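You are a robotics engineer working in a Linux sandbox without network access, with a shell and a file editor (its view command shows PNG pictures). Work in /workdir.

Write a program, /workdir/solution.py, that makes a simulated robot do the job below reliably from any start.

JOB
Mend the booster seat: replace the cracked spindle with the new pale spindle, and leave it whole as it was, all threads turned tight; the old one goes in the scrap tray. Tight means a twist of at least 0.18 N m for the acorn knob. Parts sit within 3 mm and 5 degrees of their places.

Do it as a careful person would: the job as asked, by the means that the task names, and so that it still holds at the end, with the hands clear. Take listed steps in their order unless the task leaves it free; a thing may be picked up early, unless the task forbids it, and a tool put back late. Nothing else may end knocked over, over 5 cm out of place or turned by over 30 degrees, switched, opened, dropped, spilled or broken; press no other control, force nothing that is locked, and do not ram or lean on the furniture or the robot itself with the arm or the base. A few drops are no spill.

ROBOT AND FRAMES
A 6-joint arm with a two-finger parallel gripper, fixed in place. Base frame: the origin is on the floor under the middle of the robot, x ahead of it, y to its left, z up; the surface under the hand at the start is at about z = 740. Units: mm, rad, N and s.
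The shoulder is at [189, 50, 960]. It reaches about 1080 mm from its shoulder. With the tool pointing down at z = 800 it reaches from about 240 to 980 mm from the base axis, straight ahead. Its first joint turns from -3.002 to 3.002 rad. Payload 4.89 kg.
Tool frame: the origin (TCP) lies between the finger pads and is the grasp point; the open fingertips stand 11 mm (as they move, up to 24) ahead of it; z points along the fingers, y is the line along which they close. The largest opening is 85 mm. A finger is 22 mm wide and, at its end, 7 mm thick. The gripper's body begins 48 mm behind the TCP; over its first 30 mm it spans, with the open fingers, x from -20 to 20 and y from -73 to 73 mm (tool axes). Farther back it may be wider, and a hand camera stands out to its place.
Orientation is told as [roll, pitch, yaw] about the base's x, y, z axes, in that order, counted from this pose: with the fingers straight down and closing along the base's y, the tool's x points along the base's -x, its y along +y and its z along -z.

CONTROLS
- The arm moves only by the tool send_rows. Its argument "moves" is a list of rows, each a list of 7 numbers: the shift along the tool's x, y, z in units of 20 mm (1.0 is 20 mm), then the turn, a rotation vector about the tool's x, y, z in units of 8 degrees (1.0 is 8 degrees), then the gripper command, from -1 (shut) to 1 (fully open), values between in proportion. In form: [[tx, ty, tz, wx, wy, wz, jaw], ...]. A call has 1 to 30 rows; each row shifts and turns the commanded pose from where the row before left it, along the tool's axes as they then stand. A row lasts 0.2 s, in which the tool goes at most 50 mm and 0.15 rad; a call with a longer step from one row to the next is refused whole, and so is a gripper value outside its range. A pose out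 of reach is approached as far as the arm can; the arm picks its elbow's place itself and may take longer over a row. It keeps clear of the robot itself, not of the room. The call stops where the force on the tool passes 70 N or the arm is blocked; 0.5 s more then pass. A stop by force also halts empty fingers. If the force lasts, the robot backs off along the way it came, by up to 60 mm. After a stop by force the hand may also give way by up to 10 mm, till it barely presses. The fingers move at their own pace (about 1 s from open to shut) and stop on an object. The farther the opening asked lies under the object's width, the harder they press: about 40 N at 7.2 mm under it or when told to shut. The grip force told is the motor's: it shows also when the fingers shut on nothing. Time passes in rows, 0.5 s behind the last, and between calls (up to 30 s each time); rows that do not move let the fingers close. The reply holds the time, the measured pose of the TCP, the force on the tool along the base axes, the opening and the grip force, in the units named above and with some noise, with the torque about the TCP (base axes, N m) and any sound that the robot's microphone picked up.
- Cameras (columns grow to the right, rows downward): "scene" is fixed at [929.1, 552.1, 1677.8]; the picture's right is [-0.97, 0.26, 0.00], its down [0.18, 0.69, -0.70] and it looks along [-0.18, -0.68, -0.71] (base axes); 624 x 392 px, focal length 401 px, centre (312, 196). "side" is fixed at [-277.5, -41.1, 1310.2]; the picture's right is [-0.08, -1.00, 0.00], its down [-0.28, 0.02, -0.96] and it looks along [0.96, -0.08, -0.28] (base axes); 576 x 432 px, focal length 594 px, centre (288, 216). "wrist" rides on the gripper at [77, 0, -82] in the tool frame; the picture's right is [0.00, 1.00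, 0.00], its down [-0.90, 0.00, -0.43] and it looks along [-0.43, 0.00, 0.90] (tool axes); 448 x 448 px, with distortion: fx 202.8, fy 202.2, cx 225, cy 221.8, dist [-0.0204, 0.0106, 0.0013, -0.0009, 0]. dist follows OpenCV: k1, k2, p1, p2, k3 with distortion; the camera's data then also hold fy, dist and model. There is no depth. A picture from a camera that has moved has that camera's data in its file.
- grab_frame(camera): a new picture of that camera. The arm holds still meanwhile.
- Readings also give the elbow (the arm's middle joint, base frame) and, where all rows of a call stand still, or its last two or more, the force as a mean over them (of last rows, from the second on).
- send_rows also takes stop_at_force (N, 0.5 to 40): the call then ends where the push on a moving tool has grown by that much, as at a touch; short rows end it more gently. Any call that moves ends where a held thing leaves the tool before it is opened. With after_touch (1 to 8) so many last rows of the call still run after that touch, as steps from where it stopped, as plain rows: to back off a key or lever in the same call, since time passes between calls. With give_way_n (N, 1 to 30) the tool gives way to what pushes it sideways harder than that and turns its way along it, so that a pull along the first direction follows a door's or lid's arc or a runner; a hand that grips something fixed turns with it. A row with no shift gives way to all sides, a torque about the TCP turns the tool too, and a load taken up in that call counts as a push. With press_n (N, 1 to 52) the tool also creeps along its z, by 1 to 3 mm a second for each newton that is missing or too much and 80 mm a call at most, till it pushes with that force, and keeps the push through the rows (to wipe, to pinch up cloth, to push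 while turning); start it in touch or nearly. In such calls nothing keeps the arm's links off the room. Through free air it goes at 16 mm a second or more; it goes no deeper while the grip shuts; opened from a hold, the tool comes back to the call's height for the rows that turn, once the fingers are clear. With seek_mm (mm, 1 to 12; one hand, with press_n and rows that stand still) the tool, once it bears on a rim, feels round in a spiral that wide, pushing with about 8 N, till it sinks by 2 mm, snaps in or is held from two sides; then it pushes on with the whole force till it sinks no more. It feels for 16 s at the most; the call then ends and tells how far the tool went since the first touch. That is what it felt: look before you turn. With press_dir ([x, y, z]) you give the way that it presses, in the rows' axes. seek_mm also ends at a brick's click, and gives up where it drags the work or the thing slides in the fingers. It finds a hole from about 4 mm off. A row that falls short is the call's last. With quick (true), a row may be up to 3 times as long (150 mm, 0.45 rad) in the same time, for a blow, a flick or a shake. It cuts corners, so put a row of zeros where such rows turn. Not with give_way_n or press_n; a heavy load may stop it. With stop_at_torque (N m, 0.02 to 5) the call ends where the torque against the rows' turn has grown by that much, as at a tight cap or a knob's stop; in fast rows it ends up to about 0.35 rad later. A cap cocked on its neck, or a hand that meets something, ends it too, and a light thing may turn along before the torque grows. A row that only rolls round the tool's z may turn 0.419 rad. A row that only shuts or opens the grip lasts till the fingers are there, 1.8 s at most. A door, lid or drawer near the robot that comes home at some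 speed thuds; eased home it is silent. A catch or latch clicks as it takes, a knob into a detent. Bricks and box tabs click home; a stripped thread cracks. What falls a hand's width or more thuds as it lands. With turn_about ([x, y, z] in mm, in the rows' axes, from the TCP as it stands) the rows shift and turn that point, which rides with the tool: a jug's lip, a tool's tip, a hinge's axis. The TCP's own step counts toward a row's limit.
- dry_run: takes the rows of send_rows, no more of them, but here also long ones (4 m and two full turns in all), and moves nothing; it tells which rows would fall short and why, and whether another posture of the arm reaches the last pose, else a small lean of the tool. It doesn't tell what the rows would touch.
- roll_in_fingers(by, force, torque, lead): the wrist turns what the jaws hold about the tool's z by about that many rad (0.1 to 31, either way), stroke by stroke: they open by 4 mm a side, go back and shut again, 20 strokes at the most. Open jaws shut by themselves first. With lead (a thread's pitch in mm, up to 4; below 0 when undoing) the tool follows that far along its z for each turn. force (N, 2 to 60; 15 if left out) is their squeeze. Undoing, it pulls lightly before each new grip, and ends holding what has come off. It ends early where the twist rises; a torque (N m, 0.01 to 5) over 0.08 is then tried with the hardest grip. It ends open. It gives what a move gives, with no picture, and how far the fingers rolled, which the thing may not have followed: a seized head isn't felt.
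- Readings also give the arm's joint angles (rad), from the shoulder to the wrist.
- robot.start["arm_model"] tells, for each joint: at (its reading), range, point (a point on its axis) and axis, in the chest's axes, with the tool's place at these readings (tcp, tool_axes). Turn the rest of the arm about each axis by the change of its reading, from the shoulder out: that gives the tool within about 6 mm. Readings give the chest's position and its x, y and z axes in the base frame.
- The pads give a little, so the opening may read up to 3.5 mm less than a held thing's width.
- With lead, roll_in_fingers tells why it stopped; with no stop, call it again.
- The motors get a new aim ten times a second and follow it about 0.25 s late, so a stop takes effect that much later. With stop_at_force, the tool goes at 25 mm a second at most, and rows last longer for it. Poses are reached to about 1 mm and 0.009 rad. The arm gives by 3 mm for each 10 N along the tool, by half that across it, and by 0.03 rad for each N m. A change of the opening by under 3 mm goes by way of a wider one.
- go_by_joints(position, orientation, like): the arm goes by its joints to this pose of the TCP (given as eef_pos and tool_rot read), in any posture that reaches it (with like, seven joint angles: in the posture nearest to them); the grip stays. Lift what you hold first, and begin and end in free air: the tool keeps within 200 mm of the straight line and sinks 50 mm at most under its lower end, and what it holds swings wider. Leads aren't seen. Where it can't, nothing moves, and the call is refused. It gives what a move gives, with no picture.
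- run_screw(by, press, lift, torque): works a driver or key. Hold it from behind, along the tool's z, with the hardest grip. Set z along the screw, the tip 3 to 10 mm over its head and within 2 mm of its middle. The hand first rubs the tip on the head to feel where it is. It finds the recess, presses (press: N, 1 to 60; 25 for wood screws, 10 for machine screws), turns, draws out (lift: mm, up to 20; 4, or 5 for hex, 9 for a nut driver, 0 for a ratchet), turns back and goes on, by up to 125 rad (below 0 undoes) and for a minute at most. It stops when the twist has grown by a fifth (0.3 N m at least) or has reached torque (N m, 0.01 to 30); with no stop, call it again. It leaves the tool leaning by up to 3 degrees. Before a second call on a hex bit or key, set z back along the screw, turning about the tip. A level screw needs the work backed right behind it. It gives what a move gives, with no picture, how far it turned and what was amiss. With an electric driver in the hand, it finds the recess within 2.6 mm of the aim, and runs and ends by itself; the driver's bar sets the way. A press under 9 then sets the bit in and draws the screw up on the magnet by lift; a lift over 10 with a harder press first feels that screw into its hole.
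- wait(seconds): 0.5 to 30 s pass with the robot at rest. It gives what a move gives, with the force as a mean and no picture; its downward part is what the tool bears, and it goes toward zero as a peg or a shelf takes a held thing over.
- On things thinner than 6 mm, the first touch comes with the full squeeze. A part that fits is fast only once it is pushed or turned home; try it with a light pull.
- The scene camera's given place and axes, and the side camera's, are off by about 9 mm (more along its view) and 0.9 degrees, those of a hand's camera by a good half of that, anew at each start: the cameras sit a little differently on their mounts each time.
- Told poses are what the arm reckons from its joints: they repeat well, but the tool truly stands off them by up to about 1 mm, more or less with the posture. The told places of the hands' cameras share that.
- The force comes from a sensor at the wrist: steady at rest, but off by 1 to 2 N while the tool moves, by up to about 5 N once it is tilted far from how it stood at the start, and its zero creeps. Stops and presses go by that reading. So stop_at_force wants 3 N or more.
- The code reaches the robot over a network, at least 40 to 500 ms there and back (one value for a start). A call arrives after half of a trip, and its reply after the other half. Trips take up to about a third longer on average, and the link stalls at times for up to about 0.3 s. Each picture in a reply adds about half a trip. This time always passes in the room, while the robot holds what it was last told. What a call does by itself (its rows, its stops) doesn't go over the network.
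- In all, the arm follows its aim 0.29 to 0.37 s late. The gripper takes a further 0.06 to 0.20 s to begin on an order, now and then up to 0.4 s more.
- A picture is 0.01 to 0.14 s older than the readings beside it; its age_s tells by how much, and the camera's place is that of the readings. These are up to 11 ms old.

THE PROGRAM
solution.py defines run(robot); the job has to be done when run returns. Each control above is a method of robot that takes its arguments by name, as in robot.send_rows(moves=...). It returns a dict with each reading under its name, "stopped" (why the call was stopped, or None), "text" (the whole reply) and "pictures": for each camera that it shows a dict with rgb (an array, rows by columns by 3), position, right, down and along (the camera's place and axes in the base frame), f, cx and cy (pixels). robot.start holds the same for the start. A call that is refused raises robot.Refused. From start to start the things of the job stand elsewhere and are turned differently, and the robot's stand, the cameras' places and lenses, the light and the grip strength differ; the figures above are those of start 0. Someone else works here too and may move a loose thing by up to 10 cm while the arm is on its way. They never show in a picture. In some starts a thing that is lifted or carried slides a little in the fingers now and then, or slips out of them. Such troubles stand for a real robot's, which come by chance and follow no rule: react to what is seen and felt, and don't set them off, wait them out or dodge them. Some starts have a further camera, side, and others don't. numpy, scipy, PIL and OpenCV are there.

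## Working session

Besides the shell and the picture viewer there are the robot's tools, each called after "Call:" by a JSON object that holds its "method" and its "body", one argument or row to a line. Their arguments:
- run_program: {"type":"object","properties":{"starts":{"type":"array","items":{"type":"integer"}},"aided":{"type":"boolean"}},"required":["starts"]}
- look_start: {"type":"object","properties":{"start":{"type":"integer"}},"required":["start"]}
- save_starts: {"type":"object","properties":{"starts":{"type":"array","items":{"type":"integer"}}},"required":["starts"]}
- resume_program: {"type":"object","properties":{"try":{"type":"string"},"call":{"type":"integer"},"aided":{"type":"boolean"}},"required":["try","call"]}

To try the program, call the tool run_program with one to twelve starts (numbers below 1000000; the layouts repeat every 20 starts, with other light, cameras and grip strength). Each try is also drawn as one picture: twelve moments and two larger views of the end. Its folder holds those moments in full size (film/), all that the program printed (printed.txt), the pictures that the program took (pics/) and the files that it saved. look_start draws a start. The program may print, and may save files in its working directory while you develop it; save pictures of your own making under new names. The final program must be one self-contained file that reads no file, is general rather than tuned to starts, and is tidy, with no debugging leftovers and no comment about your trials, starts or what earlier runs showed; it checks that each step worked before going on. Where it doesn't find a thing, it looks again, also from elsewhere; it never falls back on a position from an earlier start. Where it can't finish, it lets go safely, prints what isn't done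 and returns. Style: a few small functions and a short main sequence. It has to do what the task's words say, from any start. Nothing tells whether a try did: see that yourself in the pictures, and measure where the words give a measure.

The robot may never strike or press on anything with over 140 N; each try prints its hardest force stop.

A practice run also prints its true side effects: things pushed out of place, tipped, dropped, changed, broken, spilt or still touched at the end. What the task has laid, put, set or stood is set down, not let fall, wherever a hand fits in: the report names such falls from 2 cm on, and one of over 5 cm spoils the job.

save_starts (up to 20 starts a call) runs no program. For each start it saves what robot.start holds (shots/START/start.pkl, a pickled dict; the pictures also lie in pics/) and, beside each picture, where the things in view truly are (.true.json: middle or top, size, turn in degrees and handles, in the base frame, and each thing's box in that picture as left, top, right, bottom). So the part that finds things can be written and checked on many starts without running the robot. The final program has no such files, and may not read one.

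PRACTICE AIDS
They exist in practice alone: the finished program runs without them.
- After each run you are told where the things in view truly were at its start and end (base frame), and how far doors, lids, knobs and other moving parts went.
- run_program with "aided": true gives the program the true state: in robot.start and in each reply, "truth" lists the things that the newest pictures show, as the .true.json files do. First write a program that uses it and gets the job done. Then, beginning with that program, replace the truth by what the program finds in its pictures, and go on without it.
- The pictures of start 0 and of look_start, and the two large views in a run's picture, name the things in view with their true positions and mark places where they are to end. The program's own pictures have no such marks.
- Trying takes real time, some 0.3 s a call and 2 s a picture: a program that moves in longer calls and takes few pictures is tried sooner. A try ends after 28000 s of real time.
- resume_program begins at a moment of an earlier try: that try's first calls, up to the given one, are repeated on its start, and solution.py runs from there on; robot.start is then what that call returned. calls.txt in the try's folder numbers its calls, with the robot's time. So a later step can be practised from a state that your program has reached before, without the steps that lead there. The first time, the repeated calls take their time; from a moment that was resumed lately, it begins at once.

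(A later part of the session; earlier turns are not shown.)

```bash
cd /workdir/dev; sed -n 521,1100p prog.py
```

```text
        self.rail = Thing("rail", RAIL, red, 22, shift(z=RAIL_BOTTOM))
        self.knobs = [Thing(f"{side} knob", KNOB, red, 28, shift(x, 0, KNOB_BOTTOM))
                      for side, x in zip(("right", "left"), POSTS)]
        self.spindles = [Thing("spindle", SPINDLE, red, 12, shift(x, 0, SOCKET_FLOOR)) for x in SOCKETS]
        self.cracked = None
        self.new = Thing("new spindle", SPINDLE, ochre, 12)
        self.stand = Thing("stand", STAND, bare_wood)
        self.tray = Thing("tray", TRAY, grey)
        parts = [self.rail] + self.knobs + self.spindles
        for part in parts:
            part.holder, part.offset = self.seat, part.home
        self.things = [self.seat, self.new, self.stand, self.tray] + parts

    @property
    def held(self):
        return next((thing for thing in self.things if thing.holder is self.arm), None)

    def assembly(self, thing):
        """The thing's shape with all that is mounted on it, in its own frame."""
        return thing.shape + [solid for part in self.things if part.holder is thing
                              for solid in moved(part.offset, part.shape)]

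    def standing(self, but=None):
        """The things on the bench whose place is known."""
        return [thing for thing in self.things if thing.offset is not None and thing.holder is not self.arm
                and (but is None or but not in (thing, thing.holder))]

    def others(self, but=None):
        return [solid for thing in self.standing(but) for solid in moved(thing.pose, thing.shape)]

    def obstacles(self, but=None):
        return np.concatenate([apply(thing.pose, surface(thing.shape, 1500 if thing is self.seat else 200)[0])
                               for thing in self.standing(but)])

    def room(self, tools, opening, but=None):
        """For each tool pose, the room that hand and wrist have from things and bench, there and on the way in."""
        tree = cKDTree(self.obstacles(but))

        def gap(pose):
            centres, radii = arm_spheres(pose, opening)
            gaps = np.r_[tree.query(centres)[0] - radii, (centres[:, 2] - radii - BENCH)[radii > 20]]
            return gaps.min() if in_reach(pose) and abs(wrist_roll(pose)) < 168 else -99

        return np.array([min(gap(tool), gap(tool @ shift(z=-60)), gap(shift(z=40) @ tool @ shift(z=-60)))
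                         for tool in tools])

    def roomiest(self, tools, opening, but=None):
        """The index of the first tool pose with ample room, else of the one with the most."""
        room = np.minimum(self.room(tools, opening, but), 20)
        note("room", but, 0, None, [], room)
        require(room.max() > 0, "there is no room for the hand")
        return room.argmax()

    def hang(self, pose):
        """How far the hand and its load reach below the TCP in this pose."""
        centres, radii = arm_spheres(pose, self.arm.opening)
        load = moved(pose @ self.held.offset, self.held.shape) if self.held else []
        return pose[2, 3] - min([(centres[:, 2] - radii).min()] + [solid[..., 2].min() for solid in load])

    def travel(self, target):
        """Go to the target over the top of whatever stands near the way."""
        start = self.arm.pose
        points = self.obstacles()
        near = cKDTree(np.linspace(start[:2, 3], target[:2, 3], 20)).query(points[:, :2])[0] < 170
        height = points[near, 2].max(initial=BENCH + 50) + max(self.hang(start), self.hang(target)) + 15
        for pose in (start, target):
            if pose[2, 3] < height - 8:
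                self.arm.move(pulled_in(shift(z=height - pose[2, 3]) @ pose))
                self.check_hold()
        self.arm.move(target)
        self.check_hold()

    def check_hold(self):
        thing = self.held
        if thing and self.arm.width < thing.thickness - 6:
            thing.put(thing.pose)
            thing.lost = True
            raise Setback(f"the {thing.name} is not in the fingers")

    def look(self, pose=None):
        """A picture of the hand camera, from this pose if one is given."""
        if pose is not None:
            self.travel(pulled_in(pose))
        picture = self.robot.grab_frame(camera="wrist")["pictures"]["wrist"]
        view = View(picture, self.mount, moved(self.arm.pose, hand_shape(self.arm.width)))
        if self.held:
            self.track_hold(self.held, view)
            view.blind += moved(self.held.pose, self.held.shape)
        return view

    def track_hold(self, thing, view):
        """Follow a slide of the thing along the fingers, or any slide or swing that fits clearly better."""
        shape, tool = moved(thing.offset, thing.shape), self.arm.pose
        (pose, share), (free, free_share) = (fit(shape, tool, [view], slack, reaches=(12, 6, 3, 2)) for slack in
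                                             ((0, 0.5, 5, 0.4, 0, 0.4), (4, 0.5, 5, 0.4, 5, 0.4)))
        if free_share > share + 0.15 and (thing.shape is not KNOB or share < 0.5):
            pose, share = free, free_share
        slid = tool @ nudge(as_six(inv(tool) @ pose) * [1, 0, 1, 0, 1, 0]) @ thing.offset
        note(f"hold {free_share:.2f}", thing, share, slid, [view])
        if share > 0.5:
            thing.put(slid, self.arm)

    def track(self, thing, views, still=0.0):
        """Correct the pose of a thing (of the seat, if it is mounted there), unless by less than still mm.

        Returns whether the thing was near its place; if not, it counts as lost.
        """
        thing = thing.holder or thing
        pose, share = fit(self.assembly(thing), thing.pose, views, (8, 8, 0, 0, 0, 3), self.others(thing))
        note("track", thing, share, pose, views)
        thing.lost = share < (0.35 if thing is self.tray else 0.5)
        if not thing.lost and norm(as_six(inv(thing.pose) @ pose)) > still:
            thing.put(pose)
        return not thing.lost

    def sight(self, thing, *tools):
        """Look at the thing from these tool poses, and correct its pose."""
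        require(self.track(thing, [self.look(tool) for tool in tools]), f"the {thing.name} is not where it was")

    def find(self, thing, views, centre, radius):
        """Search for a loose thing and fit it; returns whether it was found."""
        shape, others, yaw = self.assembly(thing), self.others(thing), bearing(self.seat.pose[:2, 0])
        if thing is self.seat:
            pose, score = search_seat(self, views[-1], centre, radius, yaw + np.arange(-42, 43, 6), 5)
        else:
            yaws = yaw + (np.arange(-88, 90, 4) if thing in (self.rail, self.tray) else np.zeros(1))
            rests = upright(BENCH + STAND_FLOOR * (thing is self.new), yaws)
            pose, score = search(shape, thing.colour, views, rests, centre, radius, others, step=3)
        pose, share = fit(shape, pose, views, (10, 10, 0, 0, 0, 4), others, (10, 6, 3, 2))
        note(f"find {score:.2f}", thing, share, pose, views)
        if score > 0.35 and share > 0.45:
            thing.put(pose)
            if thing is self.new:
                self.stand.put(pose)
            return True
        return False

    def facing(self, place):
        """A frame on the bench under this place, turned like the seat."""
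        return shift(*place[:2], BENCH) @ turn(z=bearing(self.seat.pose[:2, 0]))


def note(*args):
    pass


# ---------------------------------------------------------------- looking round

def upright(height, yaws):
    return [shift(z=height) @ turn(z=yaw) for yaw in yaws]


def search_seat(bench, view, centre, radius, yaws, step):
    eye = view.pose[:3, 3] - [*centre[:2], 0]
    return search(bench.assembly(bench.seat), red, [view], upright(BENCH, yaws), centre, radius, step=step, eye=eye)


def measure_seat(bench):
    """Find the seat, and from five views of it also how the hand camera sits on its mount."""
    seat, shape = bench.seat, bench.assembly(bench.seat)
    scene = View(bench.robot.grab_frame(camera="scene")["pictures"]["scene"])
    seat.put(search_seat(bench, scene, (550, 0), 700, range(0, 360, 10), 8)[0])
    bench.arm.grip(85)
    views = [bench.look(seat.pose @ hand(0, -110, 380))]
    yaws = bearing(seat.pose[:2, 0]) + np.arange(-42, 43, 6)
    seat.put(search_seat(bench, views[0], seat.pose[:2, 3], 160, yaws, 5)[0])
    mount_slack = (5, 5, 8, 0.7, 0.7, 0.7)
    pose, share = fit(shape, seat.pose, views, (20, 20, 0, 0, 0, 5), (), (14, 10, 6, 3), mount_slack)
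    note("first", seat, share, pose, views)
    require(share > 0.55, "the seat was not found")
    seat.put(pose)
    for place in (hand(-30, -10, 320, -90), hand(0, -90, 295, 0, 35), hand(30, -10, 320, 90), hand(60, 30, 320, 145)):
        views.append(bench.look(seat.pose @ place))
    pose, share = fit(shape, seat.pose, views, (20, 20, 2, 0, 0, 5), (), (10, 6, 4, 2.5, 2), mount_slack)
    note("survey", seat, share, pose, views)
    require(share > 0.6, "the views of the seat do not agree")
    seat.put(pose)
    return views[0], views[2]


def crack_score(spindle, view):
    """How much paler than the rest of the spindle its palest streaks are."""
    line = [(x, 0, z) for z in range(25, 120) for x in (-1.5, 0, 1.5)]
    green = view.colours(view.project(apply(spindle.pose, line)))[:, 1]
    return np.percentile(green, 93) / np.median(green)


def survey(bench):
    seat = bench.seat
    overview, front = measure_seat(bench)
    scores = [crack_score(spindle, front) for spindle in bench.spindles]
    require(max(scores) > 1.3 * sorted(scores)[-2], "no spindle shows a crack")
    bench.cracked = bench.spindles[np.argmax(scores)]
    bench.cracked.name, bench.new.home = "cracked spindle", bench.cracked.home
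    bench.overviews = [overview] + [bench.look(seat.pose @ hand(x, y, 380)) for x, y in ((200, -130), (370, -110))]
    for thing in (bench.tray, bench.new):
        found = any(bench.find(thing, bench.overviews, seat.pose[:2, 3], radius) for radius in (400, 600))
        require(found, f"the {thing.name} was not found")


def locate(bench, thing):
    """Look for a thing near its last place, then from other sides and farther round."""
    frame, views = bench.facing(thing.pose[:3, 3]), []
    height = {bench.seat: 380, bench.new: 310, bench.tray: 320}.get(thing, 220)
    if thing is bench.new:
        bench.stand.offset = None
    for x, y, radius in ((0, 0, 130), (120, -40, 130), (-120, -40, 200), (0, -100, 300)):
        views.append(bench.look(frame @ hand(x, y - (height - 250) * 0.9, height)))
        if bench.find(thing, views, frame[:2, 3], radius):
            return
    raise Setback(f"the {thing.name} was not found")


def free_spot(bench, thing, yaws, length):
    """A pose for the held thing on bare bench, near the seat and the robot, with room for the hand."""
    seat, step = bench.seat, 10
    grid, known = level_grid(seat.pose[:3, 3], 60, step), bench.others()
    views = bench.overviews
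    bare = plan_view(views, [view.evidence(bare_wood, known) for view in views], grid, BENCH)
    room = step * cv2.distanceTransform(np.uint8(cv2.GaussianBlur(bare, (0, 0), 1) > 0.55), cv2.DIST_L2, 5)
    room = np.minimum(room, cKDTree(bench.obstacles()[:, :2]).query(grid)[0])
    cost = norm(grid - apply(seat.pose, [0, -80, 0])[:2], axis=2) + 0.5 * norm(grid, axis=2)
    spots = []
    for yaw in yaws:
        frame = bench.facing((0, 0)) @ turn(z=yaw)
        along = np.rint(np.linspace(-0.5, 0.5, 7)[:, None] * length * frame[:2, 0] / step).astype(int)
        least = np.min([np.roll(room, cells, (0, 1)) for cells in along], 0)
        fits = (least > 60) & (norm(grid, axis=2) > 400)
        spots += zip((cost - 2 * np.minimum(least, 100))[fits], [shift(*place) @ frame for place in grid[fits]])
    for _, spot in sorted(spots, key=lambda entry: entry[0])[:400]:
        if bench.room([spot @ inv(thing.offset)], 50)[0] > 20:
            return spot
    raise Setback(f"there is no room for the {thing.name}")


# ---------------------------------------------------------------- handling parts

KNOB_GRASP = hand(z=32)
RAIL_GRASP = hand(z=44, yaw=90)
TOP_GRASP = hand(z=135)
SIDE_GRASP = hand(z=115, pitch=60) @ shift(z=-11)
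HOPS = ((0, 0), (1.3, 0), (-1.3, 0), (0, 1.3), (0, -1.3), (2.6, 0), (-2.6, 0))


def reach_for(bench, thing, grasp, approach):
    """Bring the open hand along its z to this pose on the thing, and see that the thing is still there."""
    arm, tool = bench.arm, thing.pose @ grasp
    arm.move(tool @ shift(z=-approach - 3))
    arm.move(tool @ shift(z=-approach))
    met = arm.feel(tool, 5)
    if met or not bench.track(thing, [bench.look()], 3) or norm((thing.pose @ grasp - tool)[:3, 3]) > 2.5:
        arm.move(tool @ shift(z=-approach))
        raise Setback(f"the {thing.name} is not between the fingers")


def take(bench, thing, grasp, approach):
    """Reach for the thing and shut the fingers on it."""
    arm, opening = bench.arm, thing.thickness + 20
    if arm.opening != opening:
        arm.grip(opening)
    reach_for(bench, thing, grasp, approach)
    arm.grip(0)
    if abs(arm.width - thing.thickness) > 4:
        arm.grip(opening)
        arm.move(arm.pose @ shift(z=-approach))
        (thing.holder or thing).lost = True
        raise Setback(f"the fingers did not shut on the {thing.name}")
    x, _, z = (inv(arm.pose) @ thing.pose @ grasp)[:3, 3]
    thing.put(arm.pose @ shift(x, 0, z) @ inv(grasp), arm)


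def lift(bench, height, force=8):
    """Draw the held thing straight up; returns whether it came."""
    stuck = bench.arm.feel(shift(z=height) @ bench.arm.pose, force)
    bench.check_hold()
    return not stuck


def lower(bench, goal, gap, force=4):
    """Lower the held thing onto the goal pose from gap above it; returns how high above it the thing stopped."""
    thing = bench.held
    tool = goal @ inv(thing.offset)
    for height in (gap + 5, gap + 2, gap):
        bench.arm.move(shift(z=height) @ tool)
    bench.arm.feel(shift(z=-10) @ tool, force)
    bench.check_hold()
    note("lowered", thing, (thing.pose - goal)[2, 3], thing.pose, [])
    return (thing.pose - goal)[2, 3]


def mate(bench, part, gap, force=4):
    """Lower the held part into its place on the seat; while it lands on a rim, try again a little to the side.

    A knob is given its first turn at once, which lets it settle on its stud.
    """
    arm, seat = bench.arm, bench.seat
    rest = THREAD_LENGTH - STROKE_LEAD / 2 if part.shape is KNOB else 0
    for x, y in HOPS:
        goal = shift(*apply(turn(z=lean_and_yaw(arm.pose)[1]), [x, y, 0])) @ seat.pose @ part.home
        if part.shape is KNOB:
            goal = goal @ turn(z=bearing(part.pose[:2, 0]) - bearing(goal[:2, 0]))
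        if lower(bench, goal, gap, force) > rest - 3 and part.shape is KNOB:
            arm.spin(STROKE, press_n=3)
        found = bench.track(seat, [bench.look()], 2)
        miss = apply(inv(seat.pose @ part.home) @ part.pose, [0, 0, 0])
        note("mate", part, 0, None, [], miss)
        if found and norm(miss[:2]) < 5 and abs(miss[2] - rest) < 3:
            return
        lift(bench, gap + 5 - miss[2], 15)
        require(found, "the seat is not where it was")
        if part.shape is KNOB:
            arm.spin(-STROKE / 2 - arm.roll)
    raise Setback(f"the {part.name} does not go into its place")


def release(bench, pose, holder, opening, retreat):
    """Let go of the held thing, which rests at the pose, and draw the hand back."""
    arm = bench.arm
    bench.held.put(pose, holder)
    arm.grip(opening)
    arm.move(arm.pose @ shift(z=-retreat))


def park(bench, thing):
    """Stand the held thing on the bench."""
    spot = free_spot(bench, thing, (0, -45, -85), 240) if thing is bench.rail else free_spot(bench, thing, (0,), 0)
    bench.look(shift(z=30) @ spot @ inv(thing.offset))
    require(abs(lower(bench, spot, 12)) < 9, f"the {thing.name} did not come down on the bench")
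    release(bench, spot, None, thing.thickness + 20, 50)


def pick_up(bench, thing, grasp):
    """Take a part that stands on the bench, from the side that leaves the hand most room."""
    opening = thing.thickness + 20
    bench.arm.grip(60)
    locate(bench, thing)
    turns = [turn(z=yaw) for yaw in ((0, 180) if thing is bench.rail else (0, 45, -45, 90, -90, 135, -135, 180))]
    turned = turns[bench.roomiest([thing.pose @ turned @ grasp for turned in turns], opening, thing)]
    hovers = [thing.pose @ turned @ grasp @ shift(z=-60)]
    if thing is bench.new:
        sides = [hovers[0] @ turn(z=angle) for angle in (90, -90)]
        hovers.insert(0, sides[bench.roomiest(sides, opening, thing)])
    bench.arm.grip(opening)
    bench.sight(thing, *hovers)
    take(bench, thing, turned @ grasp, 42 if thing is bench.new else 30)
    if thing is not bench.rail:
        thing.put(thing.pose @ turned, bench.arm)


def regrip_knob(bench, knob, height, roll, opening):
    """Open, turn the wrist back to this angle, centre it on the post at this height above the knob's place, shut."""
    arm = bench.arm
    arm.grip(38)
    arm.spin(roll - arm.roll)
    place = bench.seat.pose @ shift(z=height) @ knob.home @ KNOB_GRASP
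    tool = shift(*place[:3, 3]) @ turn(z=lean_and_yaw(arm.pose)[1]) @ turn(y=180)
    miss = as_six(inv(arm.pose) @ tool)
    if norm(miss[:3]) > 0.8 or norm(miss[3:]) > 0.6:
        arm.send([miss])
    arm.grip(opening)
    require(abs(arm.width - knob.thickness) < 4, f"the fingers did not shut on the {knob.name}")


def unscrew(bench, knob):
    arm = bench.arm
    arm.grip(38)
    bench.sight(knob, knob.pose @ hand(0, 20, 80))
    reach_for(bench, knob, KNOB_GRASP, 26)
    for stroke in range(16):
        height = min(stroke * STROKE_LEAD, THREAD_LENGTH)
        regrip_knob(bench, knob, height, STROKE / 2, 0 if stroke in (0, 7) or stroke > 7 else 23)
        arm.spin(-STROKE, -STROKE_LEAD)
        if (stroke + 1) * STROKE_LEAD > THREAD_LENGTH:
            knob.put(arm.pose @ inv(KNOB_GRASP), arm)
            if lift(bench, 12, 4):
                arm.spin(-arm.roll, -6)
                return
            knob.put(bench.seat.pose @ knob.home, bench.seat)
    raise Setback(f"the {knob.name} does not come off")


def take_off_knob(bench, knob):
    if knob.holder is bench.seat:
        unscrew(bench, knob)
    if bench.held is knob:
        park(bench, knob)


def take_off_rail(bench, rail):
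    if rail.holder is bench.seat:
        bench.arm.grip(60)
        bench.sight(rail, rail.pose @ RAIL_GRASP @ shift(z=-60))
        take(bench, rail, RAIL_GRASP, 30)
        require(lift(bench, 50), "the rail does not lift off")
    if bench.held is rail:
        park(bench, rail)


def scrap(bench, spindle):
    """Pull the cracked spindle and lay it in the tray."""
    arm, seat, tray = bench.arm, bench.seat, bench.tray
    if spindle.holder is seat:
        arm.grip(60)
        bench.sight(spindle, spindle.pose @ shift(y=-70) @ SIDE_GRASP)
        take(bench, spindle, SIDE_GRASP, 30)
        require(lift(bench, 28), "the cracked spindle does not come out")
        arm.move(seat.pose @ shift(y=-70) @ inv(seat.pose) @ arm.pose)
    locate(bench, tray)
    tools = []
    for lean in (0, 15, -15, 30, -30):
        for yaw in (90, -90):
            tool = tray.pose @ turn(x=lean) @ hand(yaw=yaw, pitch=-20)
            middle = apply(tool @ spindle.offset, [0, 0, SPINDLE_LENGTH / 2])
            tools.append(shift(*apply(tray.pose, [0, -lean / 4, TRAY_FLOOR + 20]) - middle) @ tool)
    tool = inv(tray.pose) @ tools[bench.roomiest(tools, 24, tray)]
    bench.sight(tray, tray.pose @ shift(z=60) @ tool)
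    arm.move(tray.pose @ shift(z=20) @ tool)
    arm.feel(tray.pose @ shift(z=-25) @ tool, 3)
    bench.sight(tray, None)
    bench.check_hold()
    release(bench, spindle.pose, None, 24, 60)


def insert_spindle(bench, spindle):
    seat = bench.seat
    if bench.held is not spindle:
        pick_up(bench, spindle, TOP_GRASP)
        require(lift(bench, 22), "the new spindle does not come out of its stand")
    bench.travel(seat.pose @ shift(0, -60, 40) @ spindle.home @ inv(spindle.offset))
    bench.arm.move(seat.pose @ shift(z=32) @ spindle.home @ inv(spindle.offset))
    bench.sight(seat, None)
    mate(bench, spindle, 18)
    release(bench, seat.pose @ spindle.home, seat, 26, 50)


def put_on_rail(bench, rail):
    seat = bench.seat
    if bench.held is not rail:
        pick_up(bench, rail, RAIL_GRASP)
    bench.sight(seat, seat.pose @ shift(0, -45, 66) @ rail.home @ inv(rail.offset))
    bench.arm.move(seat.pose @ shift(z=58) @ rail.home @ inv(rail.offset))
    mate(bench, rail, 46, 5)
    release(bench, seat.pose @ rail.home, seat, 45, 50)


def screw_on(bench, knob):
    arm, seat = bench.arm, bench.seat
    if bench.held is not knob:
        pick_up(bench, knob, KNOB_GRASP)
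    views = [bench.look(seat.pose @ shift(z=28) @ knob.home @ inv(knob.offset))]
    arm.spin(-STROKE / 2 - arm.roll)
    require(bench.track(seat, views + [bench.look()]), "the seat is not where it was")
    mate(bench, knob, STUD_LENGTH + 3.5, 3)
    knob.put(seat.pose @ knob.home, seat)
    for stroke in range(1, 6):
        regrip_knob(bench, knob, THREAD_LENGTH - stroke * STROKE_LEAD, -STROKE / 2, 23)
        if arm.spin(STROKE, press_n=3, stop_at_torque=0.25):
            break
    regrip_knob(bench, knob, 0, 0, 23)
    for _ in range(4):
        arm.reading = bench.robot.roll_in_fingers(by=15, force=15, torque=TIGHT, lead=1)
        if arm.reading["stopped"] and arm.reading["fingers rolled"] < 0.2:
            break
    arm.opening = 42
    arm.move(arm.pose @ shift(z=-30))


def inspect(bench):
    seat = bench.seat
    bench.arm.grip(85)
    views = [bench.look(seat.pose @ hand(x, -110, 300, 0, 35)) for x in (60, -60)]
    bench.track(seat, views)
    for part in bench.things:
        if part.holder is seat:
            slack = (0, 0, 0, 2, 2, 0) if part.shape is SPINDLE else (0, 0, 4, 0, 0, 0)
            pose, share = fit(part.shape, part.pose, views, slack, bench.others(part))
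            note("inspect", part, share, pose, views, as_six(inv(part.pose) @ pose))


def attempt(bench, step, *parts):
    for _ in range(TRIES):
        try:
            if bench.seat.lost:
                locate(bench, bench.seat)
            step(bench, *parts)
            return
        except Setback as setback:
            print(f"{step.__name__}: {setback}")
            if "left the tool" in str(setback) or "not in the fingers" in str(setback):
                bench.arm.grip(85)
                bench.robot.grab_frame(camera="wrist")
                for x in (0, 200, -200):
                    bench.arm.move(pulled_in(shift(z=BENCH + 380 - bench.arm.pose[2, 3]) @ bench.arm.pose))
                    bench.arm.move(pulled_in(bench.seat.pose @ hand(x, -110, 380)))
                    bench.robot.grab_frame(camera="wrist")
                raise SystemExit
    raise SystemExit


def run(robot):
    bench = Bench(robot)
    try:
        attempt(bench, survey)
        for knob in bench.knobs:
            attempt(bench, take_off_knob, knob)
        attempt(bench, take_off_rail, bench.rail)
        attempt(bench, scrap, bench.cracked)
        attempt(bench, insert_spindle, bench.new)
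        attempt(bench, put_on_rail, bench.rail)
        for knob in reversed(bench.knobs):
            attempt(bench, screw_on, knob)
        attempt(bench, inspect)
    except SystemExit:
        print("gave up")
```

```bash
cd /workdir/dev; cat rec.py go.sh show.py harvest.py tools.py calls.py; cat ../solution.py; ls .. ; ls
```

```text
"""Development harness: records calls, replays an earlier try, compares estimates with the truth."""
import pickle,json,os,sys,time,traceback,zlib
import numpy as np,cv2
import prog
from prog import *
np.set_printoptions(precision=1,suppress=True,linewidth=170)
class End(BaseException): pass
class Rec:
    def __init__(s,robot,replay=None,upto=0,stop=None,out='log.pkl'):
        s.robot=robot; s.old=replay or []; s.upto=upto; s.stop=stop; s.n=0; s.truth=[]; s.f=open(out,'wb') if out else None
        s.start=s.old[0][2] if s.old else robot.start; s.save('start',{},s.start); s.t0=time.time(); s.time=0
        s.Refused=getattr(robot,'Refused',ValueError)
    def save(s,name,k,r):
        if s.f: pickle.dump((name,k,r),s.f); s.f.flush()
    def __getattr__(s,name):
        def call(**k):
            if s.stop and s.n>=s.stop: raise End
            s.n+=1
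            if s.n<=s.upto:
                if s.old[s.n][0]!=name: print('REPLAY MISMATCH at',s.n,name,s.old[s.n][0]); raise End
                r=s.old[s.n][2]
            elif s.robot is None: raise End
            else: r=getattr(s.robot,name)(**k)
            s.save(name,k,r); s.time=r.get('time_s',s.time)
            if r.get('truth') and r.get('pictures'): s.truth=r['truth']
            if s.n>s.upto or s.robot is None:
                extra=[l for l in r['text'].split('\n') if any(w in l for w in ('reach','leant','hardest','sound','hear','thud','click','crack','left the','slid','slip'))and not l.startswith(('truth','{','['))]
                if (r.get('stopped') and not any(w in r['stopped'] for w in('changed by as much',))) or extra: print(' #',s.n,name,(r.get('stopped') or '')[:90],[e[:110] for e in extra if not e.startswith('stopped')],r.get('fingers rolled',''))
            return r
        return call
def load(run):
    out=[]
    with open(f'/workdir/runs/{run}/log.pkl','rb') as f:
        try:
            while True: out.append(pickle.load(f))
        except EOFError: return out
CEN={'knob':('acorn',17.5),'rail':('comb rail',25),'spindle':('spindle',75.5),'tray':('scrap',4),'seat':('booster',0)}
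def make_note(rec,hook=None):
    def note(tag,thing,share,pose,views,*more):
        nm=thing.name if thing else ''; key=[k for k in CEN if k in nm]; err=''
        if key and rec.truth and views:
            name,h=CEN[key[0]]; c=apply(pose,[0,-79 if key[0]=='seat' else 0,120.5 if key[0]=='seat' else h])
            ts=[t for t in rec.truth if name in t['name'] and 'stand' not in t['name']]
            if ts:
                t=min(ts,key=lambda t:norm(np.array(t.get('centre',t.get('top')))-c)); e=c-t.get('centre',t.get('top'))
                err=f"err {turn(z=135)[:3,:3]@e} tilt {t.get('tilt')}"
                if key[0] in('rail','seat','tray'): err+=' dyaw %.1f'%((bearing(pose[:2,0])-t['yaw']+90)%180-90)
        if tag.startswith('hold'): more=(as_six(inv(thing.holder.pose)@pose@inv(thing.offset))[[0,2,4]],)
        if rec.n>=rec.upto or rec.robot is None: print(rec.n,'%.0fs'%rec.time,tag,nm,'%.2f'%share,err,*more)
        if hook: hook(rec,tag,thing,share,pose,views)
    return note
def main(robot,run=None,upto=0,stop=None,hook=None,out='log.pkl'):
    rec=Rec(robot,load(run) if run else None,upto,stop,out); prog.note=make_note(rec,hook)
    try: prog.run(rec)
    except End: pass
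    except Exception: traceback.print_exc(file=sys.stdout)
    print('calls',rec.n,'real %.0f'%(time.time()-rec.t0))
#!/bin/bash
# go.sh [run upto [stop]] : write the development wrapper
if [ -z "$1" ]; then A=""; else A=",'$1',$2,${3:-None}"; fi
cat > /workdir/solution.py <<E
import sys; sys.path.insert(0,'/workdir/dev')
import rec
def run(robot): rec.main(robot$A)
E
# show.py run cols scale call... : replay offline and draw the fits noted at these calls
import sys,rec,tools,prog,io,contextlib
from tools import *
run,cols,sc=sys.argv[1],int(sys.argv[2]),float(sys.argv[3]); calls=[int(a) for a in sys.argv[4:]]; ims=[]
B=[]; init=prog.Bench.__init__
def keep(s,r): init(s,r); B.append(s)
prog.Bench.__init__=keep
def hook(r,tag,thing,share,pose,views):
    if r.n in calls:
        for v in views:
            shape=B[0].assembly(thing) if thing.name=='seat' else thing.shape
            im=draw(v,moved(pose,shape),sc,B[0].others(thing),gam=.8); cv2.putText(im,f'{r.n} {tag} {thing.name} {share:.2f}',(4,16),0,.55,(255,255,0),2); ims.append(im)
L=rec.load(run)
buf=io.StringIO()
with contextlib.redirect_stdout(buf if calls else sys.stdout): rec.main(None,run,len(L)-1,max(calls) if calls else None,hook,None)
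if calls:
    print('\n'.join(l for l in buf.getvalue().split('\n') if l.split(' ')[0] in map(str,calls) or 'MISM' in l or 'Error' in l)); sheet(ims,cols)
# harvest.py run... : replay with the current prog and keep every noted fit in data/RUN.pkl
import rec,prog,io,contextlib,sys,os,copy
from tools import *
os.makedirs('data',exist_ok=True)
B=[]; init=prog.Bench.__init__
def keep(s,r): init(s,r); B.append(s)
prog.Bench.__init__=keep
for run in sys.argv[1:]:
    out=[]; memo={}
    def hook(r,tag,thing,share,pose,views):
        if not views: return
        b=B[-1]; vs=[]
        for v in views:
            w=copy.copy(v); w.rgb=memo.setdefault(id(v.rgb),(v.rgb,np.uint8(v.rgb.round())))[1]; w.mount=v.mount.copy(); w.blind=list(v.blind); vs.append(w)
        out.append(dict(n=r.n,tag=tag,name=thing.name,share=share,pose=pose,prior=thing.pose if thing.offset is not None else None,views=vs,truth=r.truth,tool=b.arm.pose,seat=b.seat.pose,
           others=[(t.name,t.pose) for t in b.standing(thing)],parts=[(t.name,t.offset) for t in b.things if t.holder is thing]))
    L=rec.load(run)
    with contextlib.redirect_stdout(io.StringIO()) as o: rec.main(None,run,len(L)-1,None,hook,None)
    print(run,len(out),'MISMATCH' in o.getvalue()); pickle.dump(out,open(f'data/{run}.pkl','wb'))
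import pickle,json,glob,sys,time
import numpy as np,cv2
np.set_printoptions(precision=2,suppress=True,linewidth=180)
import prog as V
from prog import *
six=as_six
def tool(r):
    T=shift(*r['eef_pos']); T[:3,:3]=Rotation.from_euler('xyz',r['tool_rot']).as_matrix()@np.diag([-1.,1,-1]); return T
def loadviews(run,mount):
    log=pickle.load(open(f'/workdir/runs/{run}/log.pkl','rb'))
    return [View(g['pictures']['wrist'],mount,moved(tool(r),hand_shape(r['width']))) for r,g in log if 'wrist' in g['pictures']],[g.get('truth') for r,g in log if 'wrist' in g['pictures']]
def truth(n): return {t['name']:t for f in glob.glob(f'/workdir/shots/{n%20}/pics/*.true.json') for t in json.load(open(f))['things']}
def chair_true(n):
    T=json.load(open(f'/workdir/shots/{n%20}/pics/000_scene.true.json'))['things']
    c=np.mean([t['centre'][:2] for t in T if t['name'] in('dark spindle','cracked spindle','comb rail','acorn knob')],0)
    return shift(*c,740)@turn(z=-135)
def chair_shape(sockets=SOCKETS,rail=True,knobs=POSTS):
    s=list(V.SEAT)
    for x in sockets: s+=moved(shift(x,0,SOCKET_FLOOR),V.SPINDLE)
    if rail: s+=moved(shift(z=RAIL_BOTTOM),V.RAIL)
    for x in knobs: s+=moved(shift(x,0,KNOB_BOTTOM),V.KNOB)
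    return s
def draw(view,shape,s=2,others=(),hand=True,gam=1):
    im=cv2.resize((255*(view.rgb[:,:,::-1]/255)**gam).astype(np.uint8),None,fx=s,fy=s,interpolation=cv2.INTER_CUBIC)
    def dot(p,c): cv2.circle(im,tuple(np.round(((p+.5)*s-.5)*8).astype(int)),7,c,-1,cv2.LINE_AA,3)
    if hand and view.blind:
        p,_=outline(view.blind,view.pose[:3,3],.015)
        for q in view.project(p[~hidden(p+(view.pose[:3,3]-p)*.01,view.pose[:3,3],view.blind)]):
            if abs(q).max()<2000: dot(q,(255,0,255))
    if len(shape):
        p,n=visible_outline(view,shape,others)
        if len(p):
            px=view.project(p); o,c=edge_offsets(view,px,n,2)
            for q,oo,cc in zip(px,o,c): dot(q,(0,255,0) if abs(oo)<.8 and cc>4 else (255,128,0))
    return im
def sheet(ims,cols,name='m'):
    ims=list(ims); H=max(i.shape[0] for i in ims);W=max(i.shape[1] for i in ims)
    ims=[cv2.copyMakeBorder(i,0,H-i.shape[0],0,W-i.shape[1],0) for i in ims]
    while len(ims)%cols: ims.append(np.zeros_like(ims[0]))
    cv2.imwrite(f'/workdir/v/{name}.png',np.vstack([np.hstack(ims[r:r+cols]) for r in range(0,len(ims),cols)]))
MS=(5,5,8,.7,.7,.7)
def calibrated(n):
    m=np.zeros(6); vs,tr=loadviews(f'012_start{n}',m); T=chair_true(n)
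    T,q=fit(chair_shape(),T,vs[:1],(20,20,0,0,0,5),reaches=(10,6,3),mount_slack=MS)
    T,q=fit(chair_shape(),T,vs[:5],(20,20,2,0,0,5),reaches=(10,6,4,2.5,2),mount_slack=MS)
    return vs,T,m,q
def data(pat='*'):
    out=[]
    for f in sorted(glob.glob(f'/workdir/dev/data/{pat}.pkl')):
        for d in pickle.load(open(f,'rb')):
            d['run']=f.split('/')[-1][:-4]
            for v in d['views']:
                if v.rgb.dtype==np.uint8: v.rgb=v.rgb.view(U8)
            out.append(d)
    return out
class U8(np.ndarray): pass
def views_of(d):
    import copy
    vs=[copy.copy(v) for v in d['views']]
    for v in vs: v.rgb=np.asarray(v.rgb,np.float32); v.mount=v.mount.copy()
    return vs
def shape_of(name): return V.KNOB if 'knob' in name else V.SPINDLE if 'spindle' in name else getattr(V,name.upper())
def others_of(d): return [s for n,p in d['others'] for s in moved(p,shape_of(n))]
def assembly_of(d): return shape_of(d['name'])+[s for n,p in d['parts'] for s in moved(p,shape_of(n))]
def crop(view,shape,others=(),size=360,pad=1.25,gam=.8):
    px=view.project(np.concatenate([s.reshape(-1,3) for s in shape])).clip(0,447); c=(px.max(0)+px.min(0))/2; h=max((px.max(0)-px.min(0)).max()*pad/2,12); s=size/(2*h)
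    M=np.array([[s,0,size/2-s*c[0]],[0,s,size/2-s*c[1]]])
    im=cv2.warpAffine((255*(view.rgb[:,:,::-1]/255)**gam).astype(np.uint8),M,(size,size),flags=cv2.INTER_CUBIC)
    p,n=visible_outline(view,shape,others)
    if len(p):
        px=view.project(p); o,cc=edge_offsets(view,px,n,2)
        for q,oo,k in zip(px,o,cc): cv2.circle(im,tuple(np.round((M@np.r_[q,1])*8).astype(int)),9,(0,255,0) if abs(oo)<.8 and k>4 else (255,128,0),-1,cv2.LINE_AA,3)
    return im
import sys,rec
from tools import *
L=rec.load(sys.argv[1]); T=chair_true(int(sys.argv[1].split('start')[1]))
for i in range(int(sys.argv[2]),min(len(L),int(sys.argv[3])+1)):
    n,k,r=L[i]
    if 'eef_pos' not in r: print(i,n); continue
    P=inv(T)@tool(r); l,y=lean_and_yaw(P)
    print(i,n[:4],{a[-6:]:b for a,b in k.items() if a!='moves'},len(k.get('moves',[])),r['time_s'],P[:3,3].round(1),'yaw %.0f lean %.0f'%(y-90,norm(l)),r['force'],r['width'],(r.get('stopped') or '')[:50])
import sys; sys.path.insert(0,'/workdir/dev')
import rec
def run(robot): rec.main(robot)
dev
pics
runs
shots
solution.py
start0
v
__pycache__
ba.py
calls.py
data
geo.py
go.sh
harvest.py
lib0.py
mont.py
prog.py
prog_v1.py
prog_v2.py
prog_v3.py
prog_v4.py
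rec.py
rect.py
refit.py
shapefit.py
show.py
t1.py
t2.py
t3.py
t4.py
t5.py
t6.py
t7.py
tools.py
vision.py
```

```bash
cd /workdir/dev; ls ../runs | tail -30; ls ../runs/022_start14 ../runs/022_start14/film; cat ../runs/022_start14/printed.txt | tail -40
```

```text
012_start7
012_start8
012_start9
013_start0
014_start0
015_start0
016_start0
017_start0
018_start0
019_start1
020_start1
020_start2
021_start12
021_start3
021_start4
021_start5
021_start6
021_start7
022_start0
022_start10
022_start11
022_start13
022_start14
022_start15
022_start16
022_start17
022_start18
022_start7
022_start8
022_start9
../runs/022_start14:
calls.txt
film
film.png
log.pkl
pics
printed.txt
solution.py

../runs/022_start14/film:
00_0s.png
01_17s.png
02_36s.png
03_52s.png
04_72s.png
05_90s.png
06_120s.png
07_142s.png
08_169s.png
09_199s.png
10_238s.png
11_280s.png
4 4s first seat 0.95 err [-4.2  3.1  0.5] tilt 0 dyaw 0.1
12 19s survey seat 0.91 err [-0.1  0.7  0.9] tilt 0 dyaw -0.1
16 28s find 0.60 tray 0.83 err [-1.1  4.2  0. ] tilt None dyaw 0.1
16 28s find 0.65 new spindle 0.84 err [0.2 0.3 0.5] tilt 0
19 33s track seat 0.84 err [-0.   0.9  0.9] tilt 0 dyaw -0.0
23 38s track seat 0.88 err [-0.2  1.   0.9] tilt 0 dyaw 0.0
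63 128s hold 0.92 right knob 0.87 err [ 0.1 -0.5  0.9] tilt 1 [-0.   0.3 -0. ]
67 133s lowered right knob 0.89 
73 142s track seat 0.84 err [-0.4 -0.3  0.9] tilt 0 dyaw -0.1
77 147s track seat 0.85 err [-0.3 -0.3  0.9] tilt 0 dyaw -0.0
118 240s hold 0.82 left knob 0.76 err [-0.3  0.2  1. ] tilt 0 [-0.   0.4 -0. ]
122 246s lowered left knob 0.33 
128 256s track seat 0.90 err [0.  1.  0.9] tilt 0 dyaw -0.1
133 262s track seat 0.90 err [-0.1  0.5  0.9] tilt 0 dyaw -0.1
 # 137 send_rows stopped in row 7: the force on the tool passed its limit at 70 N (the readings are from af ['stops so far: 1, the hardest at 70 N'] 
take_off_rail: stopped in row 7: the force on the tool passed its limit at 70 N (the readings are from after the stop); the commanded pose is now the measured one
 # 138 send_rows stopped in row 2: the force on the tool passed its limit at 84 N (the readings are from af ['stops so far: 2, the hardest at 84 N'] 
take_off_rail: stopped in row 2: the force on the tool passed its limit at 84 N (the readings are from after the stop); the commanded pose is now the measured one
 # 139 send_rows stopped in row 2: the force on the tool passed its limit at 70 N (the readings are from af ['stops so far: 3, the hardest at 84 N'] 
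take_off_rail: stopped in row 2: the force on the tool passed its limit at 70 N (the readings are from after the stop); the commanded pose is now the measured one
 # 140 send_rows  ['stops so far: 3, the hardest at 84 N'] 
 # 141 send_rows stopped in row 2: the force on the tool passed its limit at 78 N (the readings are from af ['stops so far: 4, the hardest at 84 N'] 
take_off_rail: stopped in row 2: the force on the tool passed its limit at 78 N (the readings are from after the stop); the commanded pose is now the measured one
 # 142 send_rows  ['stops so far: 4, the hardest at 84 N'] 
 # 143 send_rows  ['stops so far: 4, the hardest at 84 N'] 
 # 144 send_rows  ['stops so far: 4, the hardest at 84 N'] 
take_off_rail: the arm did not get to its place
gave up
calls 144 real 363
```

```bash
cd /workdir/dev; python3 calls.py 022_start14 126 144; python3 calls.py 022_start13 126 146; sed -n 130,146p ../runs/022_start14/calls.txt; ls ../runs/022_start14/pics | tail
```

```text
126 send {} 7 252.2 [219.3 -34.8 286.8] yaw 0 lean 0 [0.1, -0.7, -0.1] 59.9 
127 send {} 13 255.6 [  0.1   1.6 303.3] yaw 90 lean 0 [-0.3, -0.4, 0.7] 59.9 
128 grab_frame
129 send {} 1 257.3 [  0.3   1.8 303.3] yaw 90 lean 0 [-0.4, -0.6, 0.6] 42.1 
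130 send {} 2 258.5 [ -0.1  -0.2 276.4] yaw 90 lean 0 [0.4, -0.5, 0.6] 42.1 
131 send {} 2 259.7 [  0.6   0.6 273.5] yaw -270 lean 0 [0.3, -0.6, 0.5] 42.1 
132 send {'_force': 5} 1 261.7 [  0.3   0.8 243. ] yaw 90 lean 0 [0.4, -0.8, 0.8] 41.6 
133 grab_frame
134 send {} 1 263.7 [  0.2   0.4 243.2] yaw 90 lean 0 [-0.5, 0.4, 0.8] 21.9 
135 send {'_force': 8} 2 266.5 [ -0.1   0.8 293.2] yaw 90 lean 0 [0.4, -0.5, -1.0] 21.9 
136 send {} 12 269.8 [375.1 -19.6 303.1] yaw 5 lean 1 [0.2, -0.6, -1.5] 21.9 
137 send {} 7 271.8 [375.3 -16.1 148.8] yaw 5 lean 1 [-0.7, 0.6, 3.2] 21.9 stopped in row 7: the force on the tool passed its
138 send {} 2 273.0 [376.8 -16.7 146.2] yaw 5 lean 1 [-1.1, -0.3, 2.9] 21.9 stopped in row 2: the force on the tool passed its
139 send {} 2 274.3 [376.1 -19.1 144.2] yaw 5 lean 2 [-0.3, 0.3, 3.1] 21.9 stopped in row 2: the force on the tool passed its
140 send {} 2 275.6 [376.1 -20.1 143.1] yaw 5 lean 2 [-10.0, 12.7, 65.6] 21.9 
141 send {} 2 276.5 [376.  -19.2 143.2] yaw 5 lean 2 [0.0, 0.3, 2.4] 21.9 stopped in row 2: the force on the tool passed its
142 send {} 2 277.8 [375.3 -20.8 110.6] yaw 5 lean 0 [0.3, -0.9, -0.9] 21.9 
143 send {} 2 278.9 [377.5 -19.2  83.9] yaw 5 lean 1 [-4.2, -5.5, 19.9] 21.9 
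144 send {} 2 280.1 [373.2 -21.8  65. ] yaw 5 lean 0 [-0.9, -3.2, 2.4] 21.9 
126 send {} 3 288.9 [ 332.4 -148.6   82.9] yaw 0 lean 0 [-0.2, 0.3, -0.8] 48.8 
127 send {} 1 290.4 [ 332.4 -148.6   83. ] yaw 0 lean 0 [-0.5, 0.5, -0.5] 60.8 
128 send {} 7 292.8 [ 332.4 -148.1  286.7] yaw 0 lean 0 [-0.1, 0.2, -0.4] 60.8 
129 send {} 13 296.5 [ -0.1   0.6 303.1] yaw -270 lean 0 [-0.2, 0.3, -0.3] 60.8 
130 grab_frame
131 send {} 1 298.9 [  0.2   0.6 303.2] yaw -270 lean 0 [-0.3, 0.2, -0.5] 41.6 
132 send {} 2 300.4 [  0.2   0.9 275.4] yaw 90 lean 0 [-0.2, -0.1, -0.1] 41.6 
133 send {} 2 301.8 [  0.8  -0.1 273.5] yaw -270 lean 0 [0.0, -0.1, -0.1] 41.6 
134 send {'_force': 5} 1 304.1 [  1.5   0.3 243.3] yaw -270 lean 0 [-0.1, 0.0, 0.5] 41.6 
135 grab_frame
136 send {} 1 306.7 [  1.5   0.4 243.6] yaw -270 lean 0 [-0.4, 1.3, 2.6] 22.0 
137 send {'_force': 8} 2 309.8 [  1.4   0.5 293.3] yaw -270 lean 0 [-0.1, 0.1, -1.7] 22.0 
138 send {} 10 313.1 [333.4  62.7 300.4] yaw 45 lean 0 [0.1, 0.6, -2.0] 22.0 
139 send {} 7 315.5 [333.1  63.2  74.5] yaw 45 lean 0 [0.1, 0.3, -2.0] 22.0 
140 grab_frame
141 send {} 2 317.6 [334.1  63.6  61.9] yaw 45 lean 0 [0.3, 0.4, -1.5] 22.0 
142 send {} 2 319.1 [333.1  62.6  58.8] yaw 45 lean 0 [0.3, 0.2, -1.3] 22.0 
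143 send {} 2 320.6 [333.9  64.   56.9] yaw 45 lean 0 [0.2, 0.7, -1.8] 22.0 
144 send {'_force': 4} 1 322.4 [333.7  63.8  44.6] yaw 45 lean 0 [-0.2, 0.2, 1.7] 22.0 stopped in row 1: the force on the tool changed by
145 send {} 1 324.1 [333.6  63.9  44.6] yaw 45 lean 0 [0.1, 0.2, 0.1] 42.4 
146 send {} 3 325.8 [333.5  64.   94.4] yaw 45 lean 0 [0.2, 0.3, -0.2] 42.4 
130 258.5 s send_rows
131 259.7 s send_rows
132 261.7 s send_rows
133 261.8 s grab_frame
134 263.7 s send_rows
135 266.5 s send_rows
136 269.8 s send_rows
137 271.8 s send_rows
138 273.0 s send_rows
139 274.3 s send_rows
140 275.6 s send_rows
141 276.5 s send_rows
142 277.8 s send_rows
143 278.9 s send_rows
144 280.1 s send_rows
094_wrist.json
094_wrist.png
098_wrist.json
098_wrist.png
148_wrist.json
148_wrist.png
159_wrist.json
159_wrist.png
164_wrist.json
164_wrist.png
```

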